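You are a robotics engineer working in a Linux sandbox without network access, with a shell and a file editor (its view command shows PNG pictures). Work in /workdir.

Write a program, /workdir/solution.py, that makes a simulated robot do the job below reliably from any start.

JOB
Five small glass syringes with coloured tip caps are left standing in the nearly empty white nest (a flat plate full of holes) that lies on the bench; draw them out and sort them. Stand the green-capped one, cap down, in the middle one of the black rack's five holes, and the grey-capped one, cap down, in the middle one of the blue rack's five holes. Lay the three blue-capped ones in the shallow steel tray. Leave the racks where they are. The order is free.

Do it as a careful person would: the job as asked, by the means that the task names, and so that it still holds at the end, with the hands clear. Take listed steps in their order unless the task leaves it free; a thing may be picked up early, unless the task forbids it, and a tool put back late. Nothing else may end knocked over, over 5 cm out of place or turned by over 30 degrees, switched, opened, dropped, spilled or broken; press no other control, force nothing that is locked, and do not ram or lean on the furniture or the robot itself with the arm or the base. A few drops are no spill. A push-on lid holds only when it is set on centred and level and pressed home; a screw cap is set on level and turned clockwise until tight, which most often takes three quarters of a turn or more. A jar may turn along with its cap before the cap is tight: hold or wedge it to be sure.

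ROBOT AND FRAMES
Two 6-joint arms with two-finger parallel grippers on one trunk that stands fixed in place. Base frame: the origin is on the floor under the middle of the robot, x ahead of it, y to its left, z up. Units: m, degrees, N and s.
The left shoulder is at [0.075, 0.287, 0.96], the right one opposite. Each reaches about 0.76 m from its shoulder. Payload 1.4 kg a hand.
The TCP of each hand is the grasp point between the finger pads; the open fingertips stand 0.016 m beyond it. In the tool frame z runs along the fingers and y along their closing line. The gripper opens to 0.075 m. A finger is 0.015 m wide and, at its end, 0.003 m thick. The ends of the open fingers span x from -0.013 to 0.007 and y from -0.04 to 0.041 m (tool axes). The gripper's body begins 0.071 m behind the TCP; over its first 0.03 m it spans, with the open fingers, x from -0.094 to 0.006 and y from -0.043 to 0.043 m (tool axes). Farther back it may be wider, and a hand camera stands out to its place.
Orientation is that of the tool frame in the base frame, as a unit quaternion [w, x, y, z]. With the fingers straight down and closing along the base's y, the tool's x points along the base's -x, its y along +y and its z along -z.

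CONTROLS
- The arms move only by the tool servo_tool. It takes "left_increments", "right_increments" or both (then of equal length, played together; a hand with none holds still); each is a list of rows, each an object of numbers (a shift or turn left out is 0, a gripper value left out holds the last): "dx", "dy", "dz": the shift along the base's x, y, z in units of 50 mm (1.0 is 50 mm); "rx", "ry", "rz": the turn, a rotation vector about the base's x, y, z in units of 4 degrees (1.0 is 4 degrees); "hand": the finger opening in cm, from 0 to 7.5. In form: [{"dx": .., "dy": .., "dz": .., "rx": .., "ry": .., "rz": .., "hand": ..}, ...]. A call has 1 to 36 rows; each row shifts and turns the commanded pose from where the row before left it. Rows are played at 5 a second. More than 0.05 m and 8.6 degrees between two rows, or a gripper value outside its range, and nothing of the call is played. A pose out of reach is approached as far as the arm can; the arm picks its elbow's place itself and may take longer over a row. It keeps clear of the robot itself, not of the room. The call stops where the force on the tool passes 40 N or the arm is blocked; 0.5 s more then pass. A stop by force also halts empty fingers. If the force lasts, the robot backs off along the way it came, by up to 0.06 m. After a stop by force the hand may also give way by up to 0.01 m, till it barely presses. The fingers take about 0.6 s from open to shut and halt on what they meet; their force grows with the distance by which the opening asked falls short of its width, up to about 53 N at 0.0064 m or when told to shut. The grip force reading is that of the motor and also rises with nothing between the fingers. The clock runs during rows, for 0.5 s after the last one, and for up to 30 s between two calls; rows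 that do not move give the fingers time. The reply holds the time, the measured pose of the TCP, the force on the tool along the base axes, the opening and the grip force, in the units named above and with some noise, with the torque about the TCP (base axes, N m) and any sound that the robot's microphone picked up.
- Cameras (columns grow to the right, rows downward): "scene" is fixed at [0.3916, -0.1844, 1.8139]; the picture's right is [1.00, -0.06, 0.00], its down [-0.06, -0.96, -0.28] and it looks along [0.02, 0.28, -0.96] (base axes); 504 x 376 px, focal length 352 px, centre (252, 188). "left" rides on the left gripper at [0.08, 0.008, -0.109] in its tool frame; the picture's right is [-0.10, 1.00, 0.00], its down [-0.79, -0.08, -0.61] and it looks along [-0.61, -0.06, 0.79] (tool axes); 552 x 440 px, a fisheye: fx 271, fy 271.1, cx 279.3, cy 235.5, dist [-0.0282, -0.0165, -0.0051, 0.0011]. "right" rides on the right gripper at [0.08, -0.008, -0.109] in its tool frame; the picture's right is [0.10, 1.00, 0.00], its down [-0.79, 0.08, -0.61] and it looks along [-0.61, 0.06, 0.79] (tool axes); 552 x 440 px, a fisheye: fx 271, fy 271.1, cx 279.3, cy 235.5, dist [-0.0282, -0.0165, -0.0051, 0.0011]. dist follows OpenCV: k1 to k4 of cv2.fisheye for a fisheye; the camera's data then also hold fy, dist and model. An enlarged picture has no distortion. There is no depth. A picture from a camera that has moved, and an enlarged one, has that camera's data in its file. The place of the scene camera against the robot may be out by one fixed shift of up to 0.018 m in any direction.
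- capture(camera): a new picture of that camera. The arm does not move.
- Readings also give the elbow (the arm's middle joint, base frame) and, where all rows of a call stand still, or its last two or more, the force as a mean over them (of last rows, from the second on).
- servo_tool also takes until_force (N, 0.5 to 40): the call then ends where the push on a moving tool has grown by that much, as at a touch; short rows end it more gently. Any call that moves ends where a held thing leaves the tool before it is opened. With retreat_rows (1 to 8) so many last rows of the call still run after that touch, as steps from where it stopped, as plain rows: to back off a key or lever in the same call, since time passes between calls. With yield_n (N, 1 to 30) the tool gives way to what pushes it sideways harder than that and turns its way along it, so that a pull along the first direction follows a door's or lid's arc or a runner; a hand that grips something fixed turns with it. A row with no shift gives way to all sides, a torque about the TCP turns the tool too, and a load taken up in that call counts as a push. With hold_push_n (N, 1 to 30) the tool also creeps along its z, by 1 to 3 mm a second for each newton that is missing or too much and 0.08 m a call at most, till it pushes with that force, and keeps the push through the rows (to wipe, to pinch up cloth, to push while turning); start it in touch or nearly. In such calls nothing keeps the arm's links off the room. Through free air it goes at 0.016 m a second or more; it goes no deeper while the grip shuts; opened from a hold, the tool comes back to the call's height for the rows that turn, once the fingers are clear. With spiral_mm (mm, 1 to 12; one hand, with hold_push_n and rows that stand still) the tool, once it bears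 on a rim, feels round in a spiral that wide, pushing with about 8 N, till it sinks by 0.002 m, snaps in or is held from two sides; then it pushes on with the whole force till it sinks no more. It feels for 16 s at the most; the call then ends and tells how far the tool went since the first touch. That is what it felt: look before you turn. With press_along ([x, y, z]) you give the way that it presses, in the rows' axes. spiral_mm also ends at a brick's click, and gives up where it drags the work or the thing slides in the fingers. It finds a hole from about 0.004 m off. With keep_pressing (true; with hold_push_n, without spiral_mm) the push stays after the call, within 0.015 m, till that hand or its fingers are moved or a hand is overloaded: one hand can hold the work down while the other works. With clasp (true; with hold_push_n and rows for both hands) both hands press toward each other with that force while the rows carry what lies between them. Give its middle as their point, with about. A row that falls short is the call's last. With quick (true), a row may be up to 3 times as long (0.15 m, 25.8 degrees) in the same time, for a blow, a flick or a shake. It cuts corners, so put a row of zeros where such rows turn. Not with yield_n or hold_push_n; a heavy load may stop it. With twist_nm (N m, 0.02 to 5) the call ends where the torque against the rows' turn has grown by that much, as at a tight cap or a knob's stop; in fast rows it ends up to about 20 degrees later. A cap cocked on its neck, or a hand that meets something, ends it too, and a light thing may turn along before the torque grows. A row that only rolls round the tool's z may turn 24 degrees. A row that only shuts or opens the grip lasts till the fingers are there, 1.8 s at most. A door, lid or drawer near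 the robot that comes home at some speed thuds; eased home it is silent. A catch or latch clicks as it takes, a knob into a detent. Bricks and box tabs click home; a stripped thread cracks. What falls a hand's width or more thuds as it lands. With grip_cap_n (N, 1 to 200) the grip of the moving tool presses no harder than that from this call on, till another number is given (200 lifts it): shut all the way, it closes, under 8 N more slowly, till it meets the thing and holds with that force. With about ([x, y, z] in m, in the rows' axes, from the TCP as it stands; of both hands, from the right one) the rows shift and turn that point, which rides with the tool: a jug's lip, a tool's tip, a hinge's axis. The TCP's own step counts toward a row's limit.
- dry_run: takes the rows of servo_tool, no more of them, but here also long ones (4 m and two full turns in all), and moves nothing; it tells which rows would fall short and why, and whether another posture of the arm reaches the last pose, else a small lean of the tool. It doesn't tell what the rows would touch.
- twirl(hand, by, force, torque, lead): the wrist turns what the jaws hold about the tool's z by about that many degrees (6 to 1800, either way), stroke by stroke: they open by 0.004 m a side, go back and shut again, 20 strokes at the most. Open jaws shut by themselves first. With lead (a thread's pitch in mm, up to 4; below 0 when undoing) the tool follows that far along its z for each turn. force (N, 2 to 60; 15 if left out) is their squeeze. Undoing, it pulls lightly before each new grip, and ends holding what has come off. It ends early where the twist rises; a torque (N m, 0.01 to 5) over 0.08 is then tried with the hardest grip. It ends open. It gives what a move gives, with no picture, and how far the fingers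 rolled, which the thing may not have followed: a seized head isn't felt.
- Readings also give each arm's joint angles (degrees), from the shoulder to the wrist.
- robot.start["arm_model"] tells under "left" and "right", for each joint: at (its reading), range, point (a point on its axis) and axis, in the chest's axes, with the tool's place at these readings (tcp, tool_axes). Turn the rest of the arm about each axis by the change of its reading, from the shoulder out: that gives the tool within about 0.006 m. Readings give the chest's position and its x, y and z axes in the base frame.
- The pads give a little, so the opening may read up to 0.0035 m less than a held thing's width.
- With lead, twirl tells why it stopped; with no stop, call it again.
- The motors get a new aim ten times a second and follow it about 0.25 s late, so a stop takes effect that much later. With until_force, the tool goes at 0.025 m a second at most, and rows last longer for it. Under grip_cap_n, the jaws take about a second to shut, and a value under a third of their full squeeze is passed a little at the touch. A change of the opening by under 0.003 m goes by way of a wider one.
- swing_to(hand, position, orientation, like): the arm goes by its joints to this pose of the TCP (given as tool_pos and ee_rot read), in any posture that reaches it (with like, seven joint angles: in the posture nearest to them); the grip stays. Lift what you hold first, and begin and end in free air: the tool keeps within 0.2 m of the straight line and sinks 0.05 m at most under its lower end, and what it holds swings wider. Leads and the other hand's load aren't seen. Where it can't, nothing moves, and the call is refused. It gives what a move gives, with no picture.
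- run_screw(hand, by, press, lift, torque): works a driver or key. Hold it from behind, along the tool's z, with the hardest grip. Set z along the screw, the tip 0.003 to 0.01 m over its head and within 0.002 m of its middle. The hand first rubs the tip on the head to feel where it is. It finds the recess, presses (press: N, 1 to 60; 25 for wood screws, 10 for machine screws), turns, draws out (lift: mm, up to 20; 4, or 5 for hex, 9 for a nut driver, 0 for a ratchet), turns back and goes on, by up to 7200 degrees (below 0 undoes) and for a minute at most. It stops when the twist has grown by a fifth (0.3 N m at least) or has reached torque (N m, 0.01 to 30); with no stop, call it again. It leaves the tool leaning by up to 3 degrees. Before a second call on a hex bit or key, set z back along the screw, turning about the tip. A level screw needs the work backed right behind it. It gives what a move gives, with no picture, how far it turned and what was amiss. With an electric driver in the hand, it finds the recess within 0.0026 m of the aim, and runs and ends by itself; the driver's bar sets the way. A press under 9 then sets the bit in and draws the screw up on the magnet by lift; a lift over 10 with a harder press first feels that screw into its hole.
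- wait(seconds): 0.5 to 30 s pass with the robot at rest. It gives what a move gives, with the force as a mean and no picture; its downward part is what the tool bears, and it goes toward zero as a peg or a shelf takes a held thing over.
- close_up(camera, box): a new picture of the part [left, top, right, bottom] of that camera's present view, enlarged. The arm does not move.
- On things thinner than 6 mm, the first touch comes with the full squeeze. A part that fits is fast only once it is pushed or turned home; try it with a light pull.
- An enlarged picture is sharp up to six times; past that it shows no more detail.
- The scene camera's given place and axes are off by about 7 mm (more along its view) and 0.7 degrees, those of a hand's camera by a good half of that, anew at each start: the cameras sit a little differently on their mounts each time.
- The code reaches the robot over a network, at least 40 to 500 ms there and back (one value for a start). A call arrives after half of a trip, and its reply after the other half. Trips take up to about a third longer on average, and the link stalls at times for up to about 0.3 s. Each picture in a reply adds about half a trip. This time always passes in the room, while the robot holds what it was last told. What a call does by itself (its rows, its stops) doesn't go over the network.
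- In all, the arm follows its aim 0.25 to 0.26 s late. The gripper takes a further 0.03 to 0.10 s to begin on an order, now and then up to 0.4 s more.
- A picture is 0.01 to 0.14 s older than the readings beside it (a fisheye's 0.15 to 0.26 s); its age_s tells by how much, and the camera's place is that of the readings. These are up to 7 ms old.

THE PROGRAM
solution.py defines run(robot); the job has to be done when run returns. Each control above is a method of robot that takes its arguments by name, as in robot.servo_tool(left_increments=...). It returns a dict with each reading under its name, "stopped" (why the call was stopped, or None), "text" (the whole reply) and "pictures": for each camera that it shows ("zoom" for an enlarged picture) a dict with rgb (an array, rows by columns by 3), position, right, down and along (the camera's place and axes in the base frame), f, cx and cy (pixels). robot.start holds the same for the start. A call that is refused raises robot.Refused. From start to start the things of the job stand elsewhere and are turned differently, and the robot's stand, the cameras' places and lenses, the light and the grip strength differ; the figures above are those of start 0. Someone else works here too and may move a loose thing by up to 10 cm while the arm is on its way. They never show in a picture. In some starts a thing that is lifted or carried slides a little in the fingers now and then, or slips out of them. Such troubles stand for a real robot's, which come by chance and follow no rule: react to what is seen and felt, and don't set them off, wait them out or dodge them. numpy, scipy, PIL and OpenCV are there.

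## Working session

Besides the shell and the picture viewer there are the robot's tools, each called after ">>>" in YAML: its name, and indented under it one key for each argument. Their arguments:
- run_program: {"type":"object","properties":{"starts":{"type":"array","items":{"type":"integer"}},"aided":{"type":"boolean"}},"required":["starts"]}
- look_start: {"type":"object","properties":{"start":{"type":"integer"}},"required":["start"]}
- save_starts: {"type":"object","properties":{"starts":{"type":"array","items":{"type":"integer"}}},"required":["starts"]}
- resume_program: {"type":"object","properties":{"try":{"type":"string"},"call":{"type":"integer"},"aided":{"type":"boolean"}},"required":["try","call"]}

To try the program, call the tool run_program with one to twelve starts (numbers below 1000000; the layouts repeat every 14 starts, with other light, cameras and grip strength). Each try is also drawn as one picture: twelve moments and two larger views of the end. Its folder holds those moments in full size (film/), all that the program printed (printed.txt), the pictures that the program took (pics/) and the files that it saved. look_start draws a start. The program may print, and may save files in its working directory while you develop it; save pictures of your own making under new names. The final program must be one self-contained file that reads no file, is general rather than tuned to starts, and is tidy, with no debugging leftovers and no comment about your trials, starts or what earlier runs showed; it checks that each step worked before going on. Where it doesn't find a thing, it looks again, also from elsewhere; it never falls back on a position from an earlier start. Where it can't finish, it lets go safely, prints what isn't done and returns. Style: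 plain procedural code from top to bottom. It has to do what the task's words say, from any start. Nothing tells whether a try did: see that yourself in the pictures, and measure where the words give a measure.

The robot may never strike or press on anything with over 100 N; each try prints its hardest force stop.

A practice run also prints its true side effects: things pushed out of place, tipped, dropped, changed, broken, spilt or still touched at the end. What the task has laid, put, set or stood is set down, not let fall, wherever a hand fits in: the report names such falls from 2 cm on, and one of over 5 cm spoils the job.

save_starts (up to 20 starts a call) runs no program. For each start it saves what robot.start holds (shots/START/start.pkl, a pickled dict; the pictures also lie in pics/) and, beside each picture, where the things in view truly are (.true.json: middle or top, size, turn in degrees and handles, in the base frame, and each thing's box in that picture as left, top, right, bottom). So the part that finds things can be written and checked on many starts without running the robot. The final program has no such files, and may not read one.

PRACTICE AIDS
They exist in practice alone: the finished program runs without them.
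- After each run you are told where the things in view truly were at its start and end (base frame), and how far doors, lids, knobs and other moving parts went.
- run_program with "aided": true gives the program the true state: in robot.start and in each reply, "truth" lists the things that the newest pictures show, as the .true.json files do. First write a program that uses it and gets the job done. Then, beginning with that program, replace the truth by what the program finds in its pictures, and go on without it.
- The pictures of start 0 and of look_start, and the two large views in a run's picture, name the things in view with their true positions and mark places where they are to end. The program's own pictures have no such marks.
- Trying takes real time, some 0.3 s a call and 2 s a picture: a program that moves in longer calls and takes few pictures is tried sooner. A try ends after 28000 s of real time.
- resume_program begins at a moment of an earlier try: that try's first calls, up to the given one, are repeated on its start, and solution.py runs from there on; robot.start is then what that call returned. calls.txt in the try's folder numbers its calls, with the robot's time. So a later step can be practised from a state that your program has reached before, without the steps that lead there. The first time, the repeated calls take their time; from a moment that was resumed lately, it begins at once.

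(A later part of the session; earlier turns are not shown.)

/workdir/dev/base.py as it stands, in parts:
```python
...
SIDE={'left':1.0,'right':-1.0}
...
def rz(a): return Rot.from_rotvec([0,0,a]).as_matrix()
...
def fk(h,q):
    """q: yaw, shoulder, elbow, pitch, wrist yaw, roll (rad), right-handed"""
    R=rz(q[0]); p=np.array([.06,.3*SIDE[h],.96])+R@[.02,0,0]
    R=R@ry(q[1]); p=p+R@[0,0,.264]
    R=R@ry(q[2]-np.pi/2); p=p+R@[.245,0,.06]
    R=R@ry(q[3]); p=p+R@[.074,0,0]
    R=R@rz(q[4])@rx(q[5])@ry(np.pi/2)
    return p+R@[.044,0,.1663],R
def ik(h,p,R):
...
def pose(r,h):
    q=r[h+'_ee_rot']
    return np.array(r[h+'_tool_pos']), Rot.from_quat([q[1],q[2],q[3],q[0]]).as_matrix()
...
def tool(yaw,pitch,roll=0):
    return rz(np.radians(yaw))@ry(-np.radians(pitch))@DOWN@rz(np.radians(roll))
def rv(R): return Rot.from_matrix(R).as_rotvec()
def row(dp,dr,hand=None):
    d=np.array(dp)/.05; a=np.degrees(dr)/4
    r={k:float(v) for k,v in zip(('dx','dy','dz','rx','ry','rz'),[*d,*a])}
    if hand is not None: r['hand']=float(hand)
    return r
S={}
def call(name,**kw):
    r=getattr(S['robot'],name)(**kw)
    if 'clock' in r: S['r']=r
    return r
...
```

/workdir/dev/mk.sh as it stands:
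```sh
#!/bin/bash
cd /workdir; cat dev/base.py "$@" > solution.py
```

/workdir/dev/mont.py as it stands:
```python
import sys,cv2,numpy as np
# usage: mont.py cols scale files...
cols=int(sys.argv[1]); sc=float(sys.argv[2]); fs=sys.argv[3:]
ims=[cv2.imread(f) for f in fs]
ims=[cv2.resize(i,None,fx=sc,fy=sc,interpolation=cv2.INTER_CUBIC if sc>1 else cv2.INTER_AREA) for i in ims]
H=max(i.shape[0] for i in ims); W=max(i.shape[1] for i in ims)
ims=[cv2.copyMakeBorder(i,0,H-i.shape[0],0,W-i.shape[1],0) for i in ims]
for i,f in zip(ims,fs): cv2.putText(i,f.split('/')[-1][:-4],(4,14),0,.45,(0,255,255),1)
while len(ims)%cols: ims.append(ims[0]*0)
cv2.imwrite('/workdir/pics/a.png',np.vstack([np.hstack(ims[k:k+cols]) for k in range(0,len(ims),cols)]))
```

View /workdir/pics/a.png

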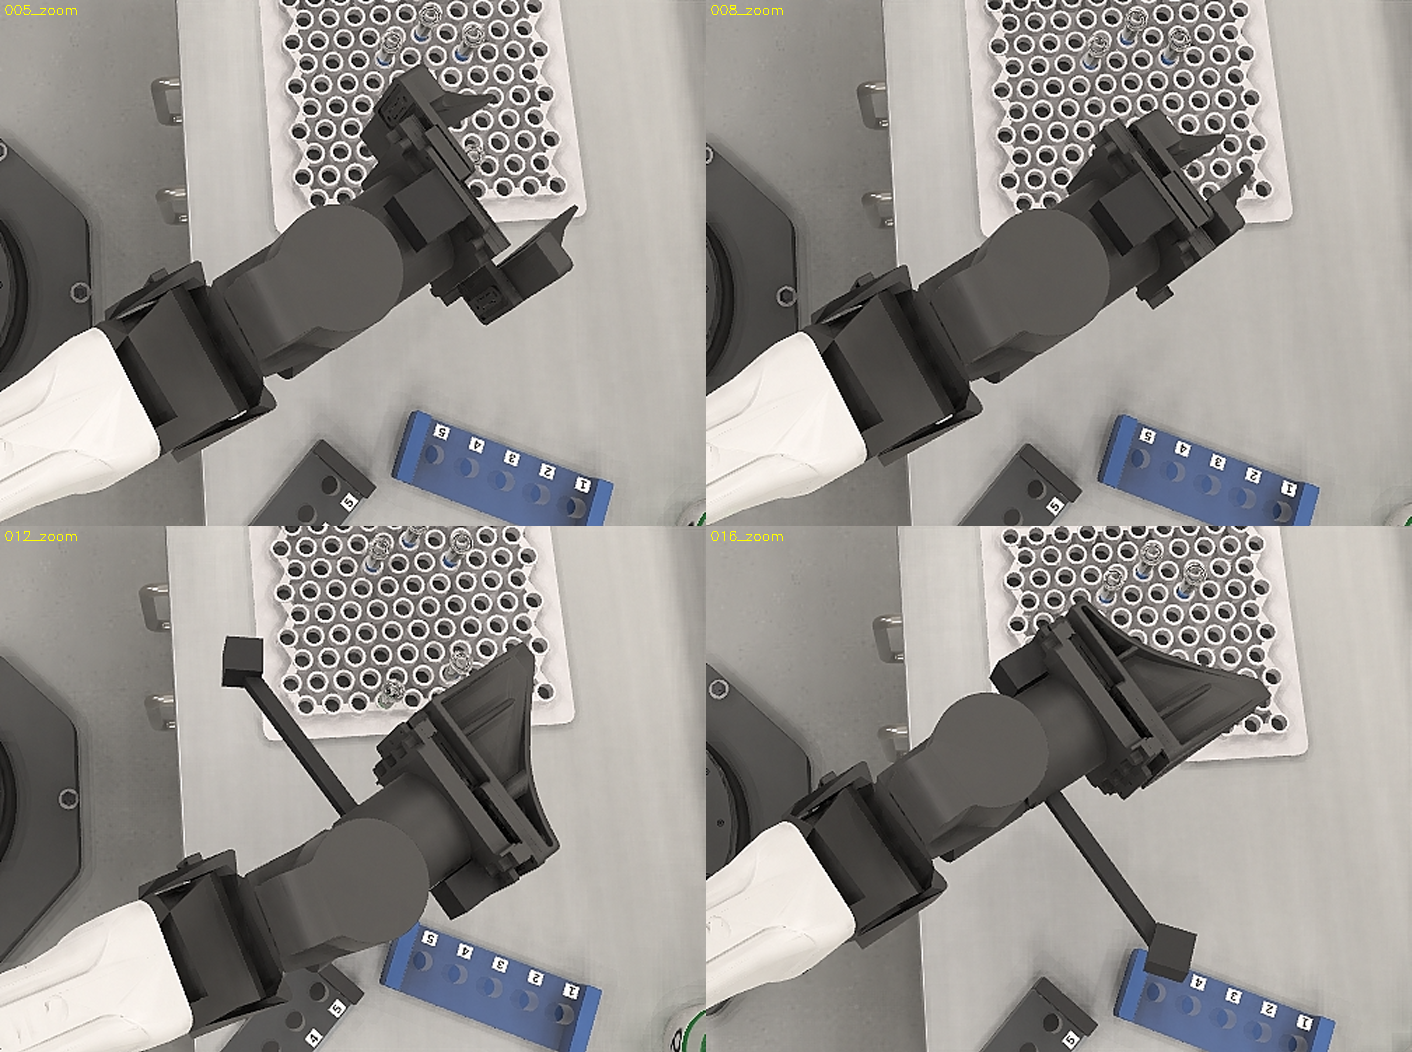

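```bash
cd /workdir; cat > dev/e2.py <<'EOF'
LOG=[]
CMD={}
def send(h,qs,hand=None,**kw):
    rows=[]
    for q in qs:
        p,R=fk(h,q); p0,R0=CMD[h]
        rows.append(row(p-p0,rv(R@R0.T),hand)); CMD[h]=(p,R)
    r=call('servo_tool',**{h+'_increments':rows},**kw)
    LOG.append(dict(h=h,qc=qs[-1],n=len(qs),r={k:v for k,v in r.items() if k not in('pictures','truth')}))
def jgo(h,qb,hand=None):
    qa=ik(h,*CMD[h])
    for n in range(1,37):
        qs=[qa+(qb-qa)*k/n for k in range(n+1)]; ps=[fk(h,q) for q in qs]
        d=[(b[0]-a[0],rv(b[1]@a[1].T)) for a,b in zip(ps,ps[1:])]
        if max(np.linalg.norm(x) for x,_ in d)<.04 and max(np.linalg.norm(x) for _,x in d)<np.radians(7.5): break
    send(h,qs[1:],hand)
def run(robot):
    S['robot']=robot; S['r']=robot.start
    for h in SIDE: CMD[h]=pose(robot.start,h)
    rng=np.random.default_rng(0)
    jgo('left',ik('left',[.35,.4,1.0],tool(15,10)))
    for h,p,R in (('right',[.5,-.12,.96],tool(20,35)),('left',[.55,.25,.96],tool(0,45))):
        q0=ik(h,p,R); jgo(h,q0)
        for j in range(6):
            for a in (2,2.3,2.6,2.0,1.4,.8,.2,-.4,-1,-2,0):
                q=q0.copy(); q[j]+=np.radians(a); jgo(h,q)
        for i in range(25):
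            jgo(h,q0+np.radians(rng.uniform(-2,2,6)))
    pickle.dump(LOG,open('log.pkl','wb'))
EOF
dev/mk.sh dev/e2.py
```

```text
(no output)
```

>>> run_program:
  starts: [0,1]

```text
start 0: the program ran to its end; ended at 172 s after 185 calls; force stops 0; side effects: none; picture: runs/005_start0/film.png
truly, at the start (base frame, m): green capped syringe middle [0.525, -0.028, 0.832], turned -90.0 degrees; black sample rack hole 3 top [0.424, -0.262, 0.805], turned 46.0 degrees; grey capped syringe middle [0.575, -0.011, 0.832], turned -90.0 degrees; blue sample rack hole 3 top [0.577, -0.23, 0.805], turned 156.0 degrees; blue capped syringe middle [0.525, 0.076, 0.832], turned -90.0 degrees; steel tray middle [0.625, 0.36, 0.809], turned -82.0 degrees; blue capped syringe middle [0.555, 0.093, 0.832], turned -90.0 degrees; blue capped syringe middle [0.585, 0.076, 0.832], turned -90.0 degrees; black sample rack middle [0.424, -0.262, 0.817], turned 46.0 degrees; blue sample rack middle [0.577, -0.23, 0.817], turned 156.0 degrees; empty syringe nest middle [0.55, 0.05, 0.808], turned -90.0 degrees
truly, at the end (base frame, m): green capped syringe middle [0.525, -0.028, 0.832], turned -90.0 degrees; black sample rack hole 3 top [0.424, -0.262, 0.805], turned 46.0 degrees; grey capped syringe middle [0.575, -0.011, 0.832], turned -90.0 degrees; blue sample rack hole 3 top [0.577, -0.23, 0.805], turned 156.0 degrees; blue capped syringe middle [0.525, 0.076, 0.832], turned -90.0 degrees; steel tray middle [0.625, 0.36, 0.809], turned -82.0 degrees; blue capped syringe middle [0.555, 0.093, 0.832], turned -90.0 degrees; blue capped syringe middle [0.585, 0.076, 0.832], turned -90.0 degrees; blue sample rack middle [0.577, -0.23, 0.817], turned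 156.0 degrees; black sample rack middle [0.424, -0.262, 0.817], turned 46.0 degrees; empty syringe nest middle [0.55, 0.05, 0.808], turned -90.0 degrees; green pot lid middle [0.725, -0.28, 0.879], turned -90.0 degrees; quality sample pot middle [0.725, -0.28, 0.841], turned -90.0 degrees; syringe middle [0.903, 0.202, 0.884], turned -90.0 degrees; red pot lid middle [0.75, -0.4, 0.879], turned -90.0 degrees; syringe middle [0.883, 0.099, 0.884], turned -90.0 degrees
truly, parts that move: green start button slides from 0 (shut) to 4 (open) mm: -0 at the start, -0 to -0 on the way, -0 at the end

start 1: the program ran to its end; ended at 165 s after 185 calls; force stops 0; side effects: none; picture: runs/005_start1/film.png
truly, at the start (base frame, m): green capped syringe middle [0.475, -0.128, 0.832], turned -90.0 degrees; black sample rack hole 3 top [0.432, -0.244, 0.805], turned 106.0 degrees; grey capped syringe middle [0.525, -0.111, 0.832], turned -90.0 degrees; blue sample rack hole 3 top [0.517, -0.304, 0.805], turned 86.0 degrees; blue capped syringe middle [0.475, -0.024, 0.832], turned -90.0 degrees; steel tray middle [0.58, 0.199, 0.809], turned -97.0 degrees; blue capped syringe middle [0.505, -0.007, 0.832], turned -90.0 degrees; blue capped syringe middle [0.535, -0.024, 0.832], turned -90.0 degrees; black sample rack middle [0.432, -0.244, 0.817], turned 106.0 degrees; empty syringe nest middle [0.5, -0.05, 0.808], turned -90.0 degrees; blue sample rack middle [0.517, -0.304, 0.817], turned 86.0 degrees
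truly, at the end (base frame, m): green capped syringe middle [0.475, -0.128, 0.832], turned -90.0 degrees; black sample rack hole 3 top [0.432, -0.244, 0.805], turned 106.0 degrees; grey capped syringe middle [0.525, -0.111, 0.832], turned -90.0 degrees; blue sample rack hole 3 top [0.517, -0.304, 0.805], turned 86.0 degrees; blue capped syringe middle [0.475, -0.024, 0.832], turned -90.0 degrees; steel tray middle [0.58, 0.199, 0.809], turned -97.0 degrees; blue capped syringe middle [0.505, -0.007, 0.832], turned -90.0 degrees; blue capped syringe middle [0.535, -0.024, 0.832], turned -90.0 degrees; empty syringe nest middle [0.5, -0.05, 0.808], turned -90.0 degrees; black sample rack middle [0.432, -0.244, 0.817], turned 106.0 degrees; blue sample rack middle [0.517, -0.304, 0.817], turned 86.0 degrees; green pot lid middle [0.675, -0.38, 0.879], turned -90.0 degrees; quality sample pot middle [0.675, -0.38, 0.841], turned -90.0 degrees; syringe middle [0.833, 0.102, 0.884], turned -90.0 degrees; green start button middle [0.63, 0.568, 0.86], slid to -0.0 (shut 0.0, open 0.004); syringe middle [0.833, -0.208, 0.884], turned -90.0 degrees
truly, parts that move: green start button slides from 0 (shut) to 4 (open) mm: -0 at the start, -0 to -0 on the way, -0 at the end; leak tester lid turns from 0 (shut) to 105 (open) degrees: -0 at the start, -0 to -0 on the way, -0 at the end
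```

```bash
cd /workdir; ls runs/*/ | tail -20
```

```text
printed.txt
solution.py

runs/005_start0/:
calls.txt
film
film.png
log.pkl
pics
printed.txt
solution.py

runs/005_start1/:
calls.txt
film
film.png
log.pkl
pics
printed.txt
solution.py
```

```bash
cd /workdir; python3 -c "import matplotlib; print(matplotlib.__version__)"; python3 - <<'EOF'
exec(open('/workdir/dev/base.py').read())
for st in (0,1):
    L=pickle.load(open(f'runs/005_start{st}/log.pkl','rb'))
    for h in ('right','left'):
        E=[l for l in L[1:] if l['h']==h]
        qc=np.degrees([l['qc'] for l in E]); qm=np.degrees([ik(h,*pose(l['r'],h)) for l in E])
        if st==0 and h=='right':
            for j in range(6):
                print('joint',j)
                sl=slice(11*j,11*j+12)
                print((qc[sl,j]-qc[0,j]).round(2)); print((qm[sl,j]-qc[0,j]).round(2))
        e=(qm-qc)[67:]; dm=np.diff(qm,axis=0)[66:]
        print(st,h)
        for j in range(6):
            up=dm[:,j]>.25; dn=dm[:,j]<-.25
            print(j,'up',e[up,j].mean().round(2),e[up,j].std().round(2),'down',e[dn,j].mean().round(2),e[dn,j].std().round(2),'range',e[:,j].min().round(2),e[:,j].max().round(2))
EOF
```

```text
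joint 0
[ 0.   2.   2.3  2.6  2.   1.4  0.8  0.2 -0.4 -1.  -2.   0. ]
[ 0.11  1.66  2.07  2.28  2.    1.67  0.94  0.35 -0.17 -0.77 -1.81 -0.22]
joint 1
[ 0.   2.   2.3  2.6  2.   1.4  0.8  0.2 -0.4 -1.  -2.   0. ]
[-0.28  1.41  1.55  2.24  2.2   2.19  1.85  1.18  0.73  0.02 -0.99 -0.77]
joint 2
[ 0.   2.   2.3  2.6  2.   1.4  0.8  0.2 -0.4 -1.  -2.   0. ]
[-0.16  1.45  1.63  2.33  2.22  1.47  0.67  0.44 -0.23 -0.62 -1.77 -0.18]
joint 3
[ 0.   2.   2.3  2.6  2.   1.4  0.8  0.2 -0.4 -1.  -2.   0. ]
[-0.11  1.62  1.97  2.03  2.25  1.85  1.52  0.51 -0.04 -0.69 -1.53 -0.36]
joint 4
[ 0.   2.   2.3  2.6  2.   1.4  0.8  0.2 -0.4 -1.  -2.   0. ]
[-0.21  1.64  2.07  2.08  1.91  1.85  1.29  0.5  -0.33 -0.75 -1.44 -0.17]
joint 5
[-0.   2.   2.3  2.6  2.   1.4  0.8  0.2 -0.4 -1.  -2.  -0. ]
[ 0.06  1.84  1.67  2.26  2.19  1.73  1.48  0.5  -0.03 -0.86 -1.62 -0.25]
0 right
0 up -0.23 0.08 down 0.12 0.11 range -0.35 0.31
1 up -0.3 0.11 down 1.22 0.23 range -0.49 1.54
2 up -0.54 0.38 down 0.02 0.37 range -1.27 0.56
3 up -0.04 0.21 down 0.26 0.27 range -0.42 0.73
4 up -0.16 0.2 down 0.24 0.15 range -0.47 0.46
5 up -0.29 0.11 down 0.17 0.15 range -0.44 0.42
0 left
0 up -0.22 0.12 down 0.2 0.09 range -0.49 0.36
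1 up -0.94 0.23 down 0.55 0.21 range -1.29 0.89
2 up 0.1 0.39 down 0.98 0.26 range -0.33 1.3
3 up -0.59 0.23 down -0.3 0.27 range -1.03 0.2
4 up -0.14 0.17 down 0.35 0.14 range -0.46 0.54
5 up -0.31 0.15 down 0.25 0.08 range -0.57 0.42
1 right
0 up -0.14 0.1 down 0.27 0.12 range -0.34 0.44
1 up -0.55 0.14 down 1.04 0.19 range -0.85 1.28
2 up -0.39 0.39 down 0.24 0.22 range -0.86 0.7
3 up -0.06 0.39 down 0.35 0.37 range -0.82 1.11
4 up -0.2 0.19 down 0.35 0.18 range -0.54 0.61
5 up -0.18 0.22 down 0.32 0.08 range -0.66 0.4
1 left
0 up -0.15 0.1 down 0.13 0.22 range -0.33 0.43
1 up -0.9 0.14 down 0.61 0.17 range -1.13 0.87
2 up 0.15 0.25 down 1.08 0.24 range -0.27 1.46
3 up -0.57 0.38 down -0.03 0.25 range -1.37 0.25
4 up -0.33 0.22 down 0.25 0.19 range -0.68 0.54
5 up -0.2 0.18 down 0.27 0.09 range -0.44 0.44Traceback (most recent call last):
  File "<string>", line 1, in <module>
    import matplotlib; print(matplotlib.__version__)
    ^^^^^^^^^^^^^^^^^
ModuleNotFoundError: No module named 'matplotlib'
```

```bash
cd /workdir
cat > dev/mv.py <<'EOF'
LOG=[]
BAND=np.radians([.19,.75,.38,.18,.22,.25])
ARM={}
def init(robot):
    S['robot']=robot; S['r']=robot.start
    for h in SIDE: ARM[h]=dict(cmd=pose(robot.start,h),bias=np.zeros(6))
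def joints(h): return ik(h,*pose(S['r'],h))
def send(h,qs,hand=None,**kw):
    a=ARM[h]; rows=[]
    for q in qs:
        p,R=fk(h,q); p0,R0=a['cmd']
        rows.append(row(p-p0,rv(R@R0.T),hand)); a['cmd']=(p,R)
    r=call('servo_tool',**{h+'_increments':rows},**kw)
    if r['stopped'] or 'out of reach' in r['text']:
        print('STOP',r['stopped'],[l for l in r['text'].split('\n') if 'reach' in l]); a['cmd']=pose(r,h)
    return r
def jgo(h,qb,hand=None,dead=np.radians(.06),still=0,nmin=1):
    a=ARM[h]; qm=joints(h); qa=ik(h,*a['cmd']); d=qb-qm
    sg=np.sign(d)*(abs(d)>dead)
    qc=np.where(sg!=0,qb,qm)-a['bias']+sg*BAND
    for n in range(nmin,37):
        qs=[qa+(qc-qa)*k/n for k in range(n+1)]; ps=[fk(h,q) for q in qs]
        dd=[(b[0]-x[0],rv(b[1]@x[1].T)) for x,b in zip(ps,ps[1:])]
        if max(np.linalg.norm(x) for x,_ in dd)<.04 and max(np.linalg.norm(x) for _,x in dd)<np.radians(7.5): break
    send(h,qs[1:]+[qc]*still,hand)
    q1=joints(h); moved=q1-qm
    LOG.append(dict(h=h,qm=qm,qb=qb,qc=qc,qa=qa,q1=q1,n=n))
    obs=q1-qc+sg*BAND
    w=np.where(sg*moved>np.radians(.1),np.where(abs(moved)>np.radians(5),.8,.5),np.where(sg!=0,.8,0))
    a['bias']=a['bias']+w*(obs-a['bias'])
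def goto(h,p,R,hand=None,tol=.001,n=4,**kw):
    out=[]
    for i in range(n):
        jgo(h,ik(h,p,R),hand,**kw); p1,R1=pose(S['r'],h); out.append(round(np.linalg.norm(p1-p)*1000,1))
        if np.linalg.norm(p1-p)<tol: break
    print(h,'goto',out,np.degrees(rv(R1@R.T)).round(1))
def radial(h,p): return np.degrees(np.arctan2(p[1]-.3*SIDE[h],p[0]-.06))
PICS=[]
def snap(h,box=None):
    if box is None: pic=call('capture',camera=h)['pictures'][h]
    else: pic=call('close_up',camera=h,box=box)['pictures']['zoom']
    PICS.append(dict(h=h,box=box,pic=pic,r={k:v for k,v in S['r'].items() if k not in('pictures',)}))
    return pic
def save():
    pickle.dump(dict(log=LOG,pics=PICS),open('log.pkl','wb'))
EOF
cat > dev/e3.py <<'EOF'
def run(robot):
    init(robot)
    T={}
    for o in robot.start['truth']: T.setdefault(o['name'],[]).append(o)
    c=lambda n,i=0: np.array(T[n][i]['centre'])
    nest=c('empty syringe nest')
    def at(h,tgt,back,z,al,hand,tol=.003):
        yaw=radial(h,tgt); d=rz(np.radians(yaw))[:,0]
        p=np.array([tgt[0],tgt[1],z])-d*back
        goto(h,p,tool(yaw,al),hand,tol=tol)
    goto('left',[.3,.42,1.0],tool(25,10),tol=.02)
    h='right'
    at(h,nest,.08,.96,35,7.5); snap(h); snap(h,[120,20,440,340])
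    snap(h,[170,160,262,252]); snap(h,[300,160,392,252])
    g=c('green capped syringe')
    at(h,g,.04,.89,35,2.4); snap(h); snap(h,[160,80,400,320])
    at(h,g,.035,.858,35,2.4); snap(h); snap(h,[160,80,400,320]); snap(h,[220,150,340,270])
    at(h,g,.05,.93,35,2.4)
    for n in ('black sample rack','blue sample rack'):
        at(h,c(n),.02,.94,35,1.1); snap(h); snap(h,[160,20,400,260])
        at(h,c(n),0,.892,35,1.1); snap(h); snap(h,[180,40,380,240])
        at(h,c(n),.02,.94,35,1.1)
    rng=np.random.default_rng(0); p,R=pose(S['r'],h)
    for i in range(8): goto(h,p+rng.uniform(-.004,.004,3),R,tol=.0005,n=5)
    goto(h,[.3,-.42,1.0],tool(-25,10),tol=.02)
    h='left'
    at(h,nest,.1,.96,45,7.5); snap(h); snap(h,[120,20,440,340])
    g=c('blue capped syringe')
    at(h,g,.04,.89,48,2.4); snap(h); snap(h,[160,80,400,320])
    at(h,g,.035,.86,48,2.4); snap(h); snap(h,[160,80,400,320]); snap(h,[220,150,340,270])
    at(h,g,.05,.93,48,2.4)
    at(h,c('steel tray'),.04,.94,35,1.1); snap(h); snap(h,[120,0,440,320])
    save()
EOF
dev/mk.sh dev/mv.py dev/e3.py
```

```text
(no output)
```

>>> run_program:
  starts: [0]
  aided: true

```text
start 0: the program ran to its end; ended at 75 s after 86 calls; force stops 0; side effects: none; picture: runs/006_start0/film.png
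truly, at the start (base frame, m): green capped syringe middle [0.525, -0.028, 0.832], turned -90.0 degrees; black sample rack hole 3 top [0.424, -0.262, 0.805], turned 46.0 degrees; grey capped syringe middle [0.575, -0.011, 0.832], turned -90.0 degrees; blue sample rack hole 3 top [0.577, -0.23, 0.805], turned 156.0 degrees; blue capped syringe middle [0.525, 0.076, 0.832], turned -90.0 degrees; steel tray middle [0.625, 0.36, 0.809], turned -82.0 degrees; blue capped syringe middle [0.555, 0.093, 0.832], turned -90.0 degrees; blue capped syringe middle [0.585, 0.076, 0.832], turned -90.0 degrees; black sample rack middle [0.424, -0.262, 0.817], turned 46.0 degrees; blue sample rack middle [0.577, -0.23, 0.817], turned 156.0 degrees; empty syringe nest middle [0.55, 0.05, 0.808], turned -90.0 degrees
truly, at the end (base frame, m): green capped syringe middle [0.525, -0.028, 0.832], turned -90.0 degrees; black sample rack hole 3 top [0.424, -0.262, 0.805], turned 46.0 degrees; grey capped syringe middle [0.575, -0.011, 0.832], turned -90.0 degrees; blue sample rack hole 3 top [0.577, -0.23, 0.805], turned 156.0 degrees; blue capped syringe middle [0.525, 0.076, 0.832], turned -90.0 degrees; steel tray middle [0.625, 0.36, 0.809], turned -82.0 degrees; blue capped syringe middle [0.555, 0.093, 0.832], turned -90.0 degrees; blue capped syringe middle [0.585, 0.076, 0.832], turned -90.0 degrees; black sample rack middle [0.424, -0.262, 0.817], turned 46.0 degrees; row lifter switch middle [0.462, -0.645, 0.888], turned to 45.0 degrees (shut -45.0, open 45.0); green start button middle [0.68, 0.668, 0.86], slid to -0.0 (shut 0.0, open 0.004); empty syringe nest middle [0.55, 0.05, 0.808], turned -90.0 degrees; syringe middle [0.903, 0.202, 0.884], turned -90.0 degrees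; nest stops switch middle [0.462, -0.735, 0.888], turned to -45.0 degrees (shut -45.0, open 45.0); pre-inked stamp middle [0.585, 0.72, 0.833], turned -84.0 degrees; blue sample rack middle [0.577, -0.23, 0.817], turned 156.0 degrees
truly, parts that move: row lifter switch turns from -45 (shut) to 45 (open) degrees: 45 at the start, 45 to 45 on the way, 45 at the end; nest stops switch turns from -45 (shut) to 45 (open) degrees: -45 at the start, -45 to -45 on the way, -45 at the end; red emergency stop button slides from 0 (shut) to 7 (open) mm: 0 at the start, 0 to 0 on the way, 0 at the end; blue reset button slides from 0 (shut) to 4 (open) mm: -0 at the start, -0 to -0 on the way, -0 at the end; green start button slides from 0 (shut) to 4 (open) mm: -0 at the start, -0 to -0 on the way, -0 at the end
left goto [np.float64(3.3)] [ 0.4 -0.1 -0. ]
right goto [np.float64(3.1), np.float64(2.5)] [ 0.3 -0.2  0.1]
right goto [np.float64(1.5)] [-0.1 -0.   0.2]
right goto [np.float64(1.6)] [ 0.1 -0.2 -0. ]
right goto [np.float64(1.4)] [ 0.2 -0.2  0.1]
right goto [np.float64(1.0)] [-0.2  0.   0.1]
right goto [np.float64(4.1), np.float64(0.8)] [-0.1  0.   0.1]
right goto [np.float64(3.0), np.float64(2.7)] [-0.2  0.5  0.2]
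right goto [np.float64(2.3)] [-0.1 -0.2 -0.2]
right goto [np.float64(2.3)] [-0.   0.5 -0.1]
right goto [np.float64(4.6), np.float64(1.4)] [0.1 0.2 0. ]
right goto [np.float64(2.4), np.float64(2.2), np.float64(0.8), np.float64(0.9), np.float64(1.1)] [ 0.  -0.2 -0. ]
right goto [np.float64(3.9), np.float64(1.4), np.float64(0.3)] [-0.2  0.1  0.1]
right goto [np.float64(1.4), np.float64(1.8), np.float64(0.8), np.float64(0.8), np.float64(0.6)] [ 0.  -0.1 -0.1]
right goto [np.float64(3.2), np.float64(0.9), np.float64(0.9), np.float64(1.5), np.float64(1.4)] [0.1 0.1 0. ]
right goto [np.float64(3.5), np.float64(1.2), np.float64(0.9), np.float64(0.6), np.float64(0.4)] [-0.1 -0.3  0.2]
right goto [np.float64(1.7), np.float64(0.4)] [-0.2 -0.   0.2]
right goto [np.float64(2.0), np.float64(1.0), np.float64(1.1), np.float64(2.7), np.float64(1.1)] [ 0.2 -0.4 -0.1]
right goto [np.float64(0.6), np.float64(1.0), np.float64(2.1), np.float64(1.3), np.float64(1.2)] [-0.1  0.2  0.1]
right goto [np.float64(3.5)] [-0.4 -0.8 -0.1]
left goto [np.float64(6.6), np.float64(2.0)] [-0.   0.2 -0. ]
left goto [np.float64(2.4)] [-0.2 -0.  -0.3]
left goto [np.float64(3.2), np.float64(1.1)] [-0.1  0.1 -0.2]
left goto [np.float64(2.5)] [-0.2 -0.4  0. ]
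left goto [np.float64(3.9), np.float64(4.3), np.float64(2.2)] [-0.1  0.3 -0.2]
```

```bash
cd /workdir; d=$(ls -d runs/* | tail -1); echo $d; cat $d/printed.txt; ls $d/pics | grep png | tr '\n' ' '
```

```text
runs/006_start0
left goto [np.float64(3.3)] [ 0.4 -0.1 -0. ]
right goto [np.float64(3.1), np.float64(2.5)] [ 0.3 -0.2  0.1]
right goto [np.float64(1.5)] [-0.1 -0.   0.2]
right goto [np.float64(1.6)] [ 0.1 -0.2 -0. ]
right goto [np.float64(1.4)] [ 0.2 -0.2  0.1]
right goto [np.float64(1.0)] [-0.2  0.   0.1]
right goto [np.float64(4.1), np.float64(0.8)] [-0.1  0.   0.1]
right goto [np.float64(3.0), np.float64(2.7)] [-0.2  0.5  0.2]
right goto [np.float64(2.3)] [-0.1 -0.2 -0.2]
right goto [np.float64(2.3)] [-0.   0.5 -0.1]
right goto [np.float64(4.6), np.float64(1.4)] [0.1 0.2 0. ]
right goto [np.float64(2.4), np.float64(2.2), np.float64(0.8), np.float64(0.9), np.float64(1.1)] [ 0.  -0.2 -0. ]
right goto [np.float64(3.9), np.float64(1.4), np.float64(0.3)] [-0.2  0.1  0.1]
right goto [np.float64(1.4), np.float64(1.8), np.float64(0.8), np.float64(0.8), np.float64(0.6)] [ 0.  -0.1 -0.1]
right goto [np.float64(3.2), np.float64(0.9), np.float64(0.9), np.float64(1.5), np.float64(1.4)] [0.1 0.1 0. ]
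right goto [np.float64(3.5), np.float64(1.2), np.float64(0.9), np.float64(0.6), np.float64(0.4)] [-0.1 -0.3  0.2]
right goto [np.float64(1.7), np.float64(0.4)] [-0.2 -0.   0.2]
right goto [np.float64(2.0), np.float64(1.0), np.float64(1.1), np.float64(2.7), np.float64(1.1)] [ 0.2 -0.4 -0.1]
right goto [np.float64(0.6), np.float64(1.0), np.float64(2.1), np.float64(1.3), np.float64(1.2)] [-0.1  0.2  0.1]
right goto [np.float64(3.5)] [-0.4 -0.8 -0.1]
left goto [np.float64(6.6), np.float64(2.0)] [-0.   0.2 -0. ]
left goto [np.float64(2.4)] [-0.2 -0.  -0.3]
left goto [np.float64(3.2), np.float64(1.1)] [-0.1  0.1 -0.2]
left goto [np.float64(2.5)] [-0.2 -0.4  0. ]
left goto [np.float64(3.9), np.float64(4.3), np.float64(2.2)] [-0.1  0.3 -0.2]
000_left.png 000_right.png 000_scene.png 005_right.png 006_zoom.png 007_zoom.png 008_zoom.png 010_right.png 011_zoom.png 013_right.png 014_zoom.png 015_zoom.png 019_right.png 020_zoom.png 023_right.png 024_zoom.png 029_right.png 030_zoom.png 033_right.png 034_zoom.png 082_left.png 083_zoom.png 085_left.png 086_zoom.png 090_left.png 091_zoom.png 092_zoom.png 098_left.png 099_zoom.png 
```

```bash
cd /workdir/runs/006_start0/pics; python3 /workdir/dev/mont.py 3 1 005_right.png 006_zoom.png 007_zoom.png 013_right.png 014_zoom.png 015_zoom.png 090_left.png 091_zoom.png 092_zoom.png; cp /workdir/pics/a.png /workdir/pics/b.png;  python3 /workdir/dev/mont.py 3 1 020_zoom.png 024_zoom.png 083_zoom.png 030_zoom.png 034_zoom.png 099_zoom.png
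```

```text
(no output)
```

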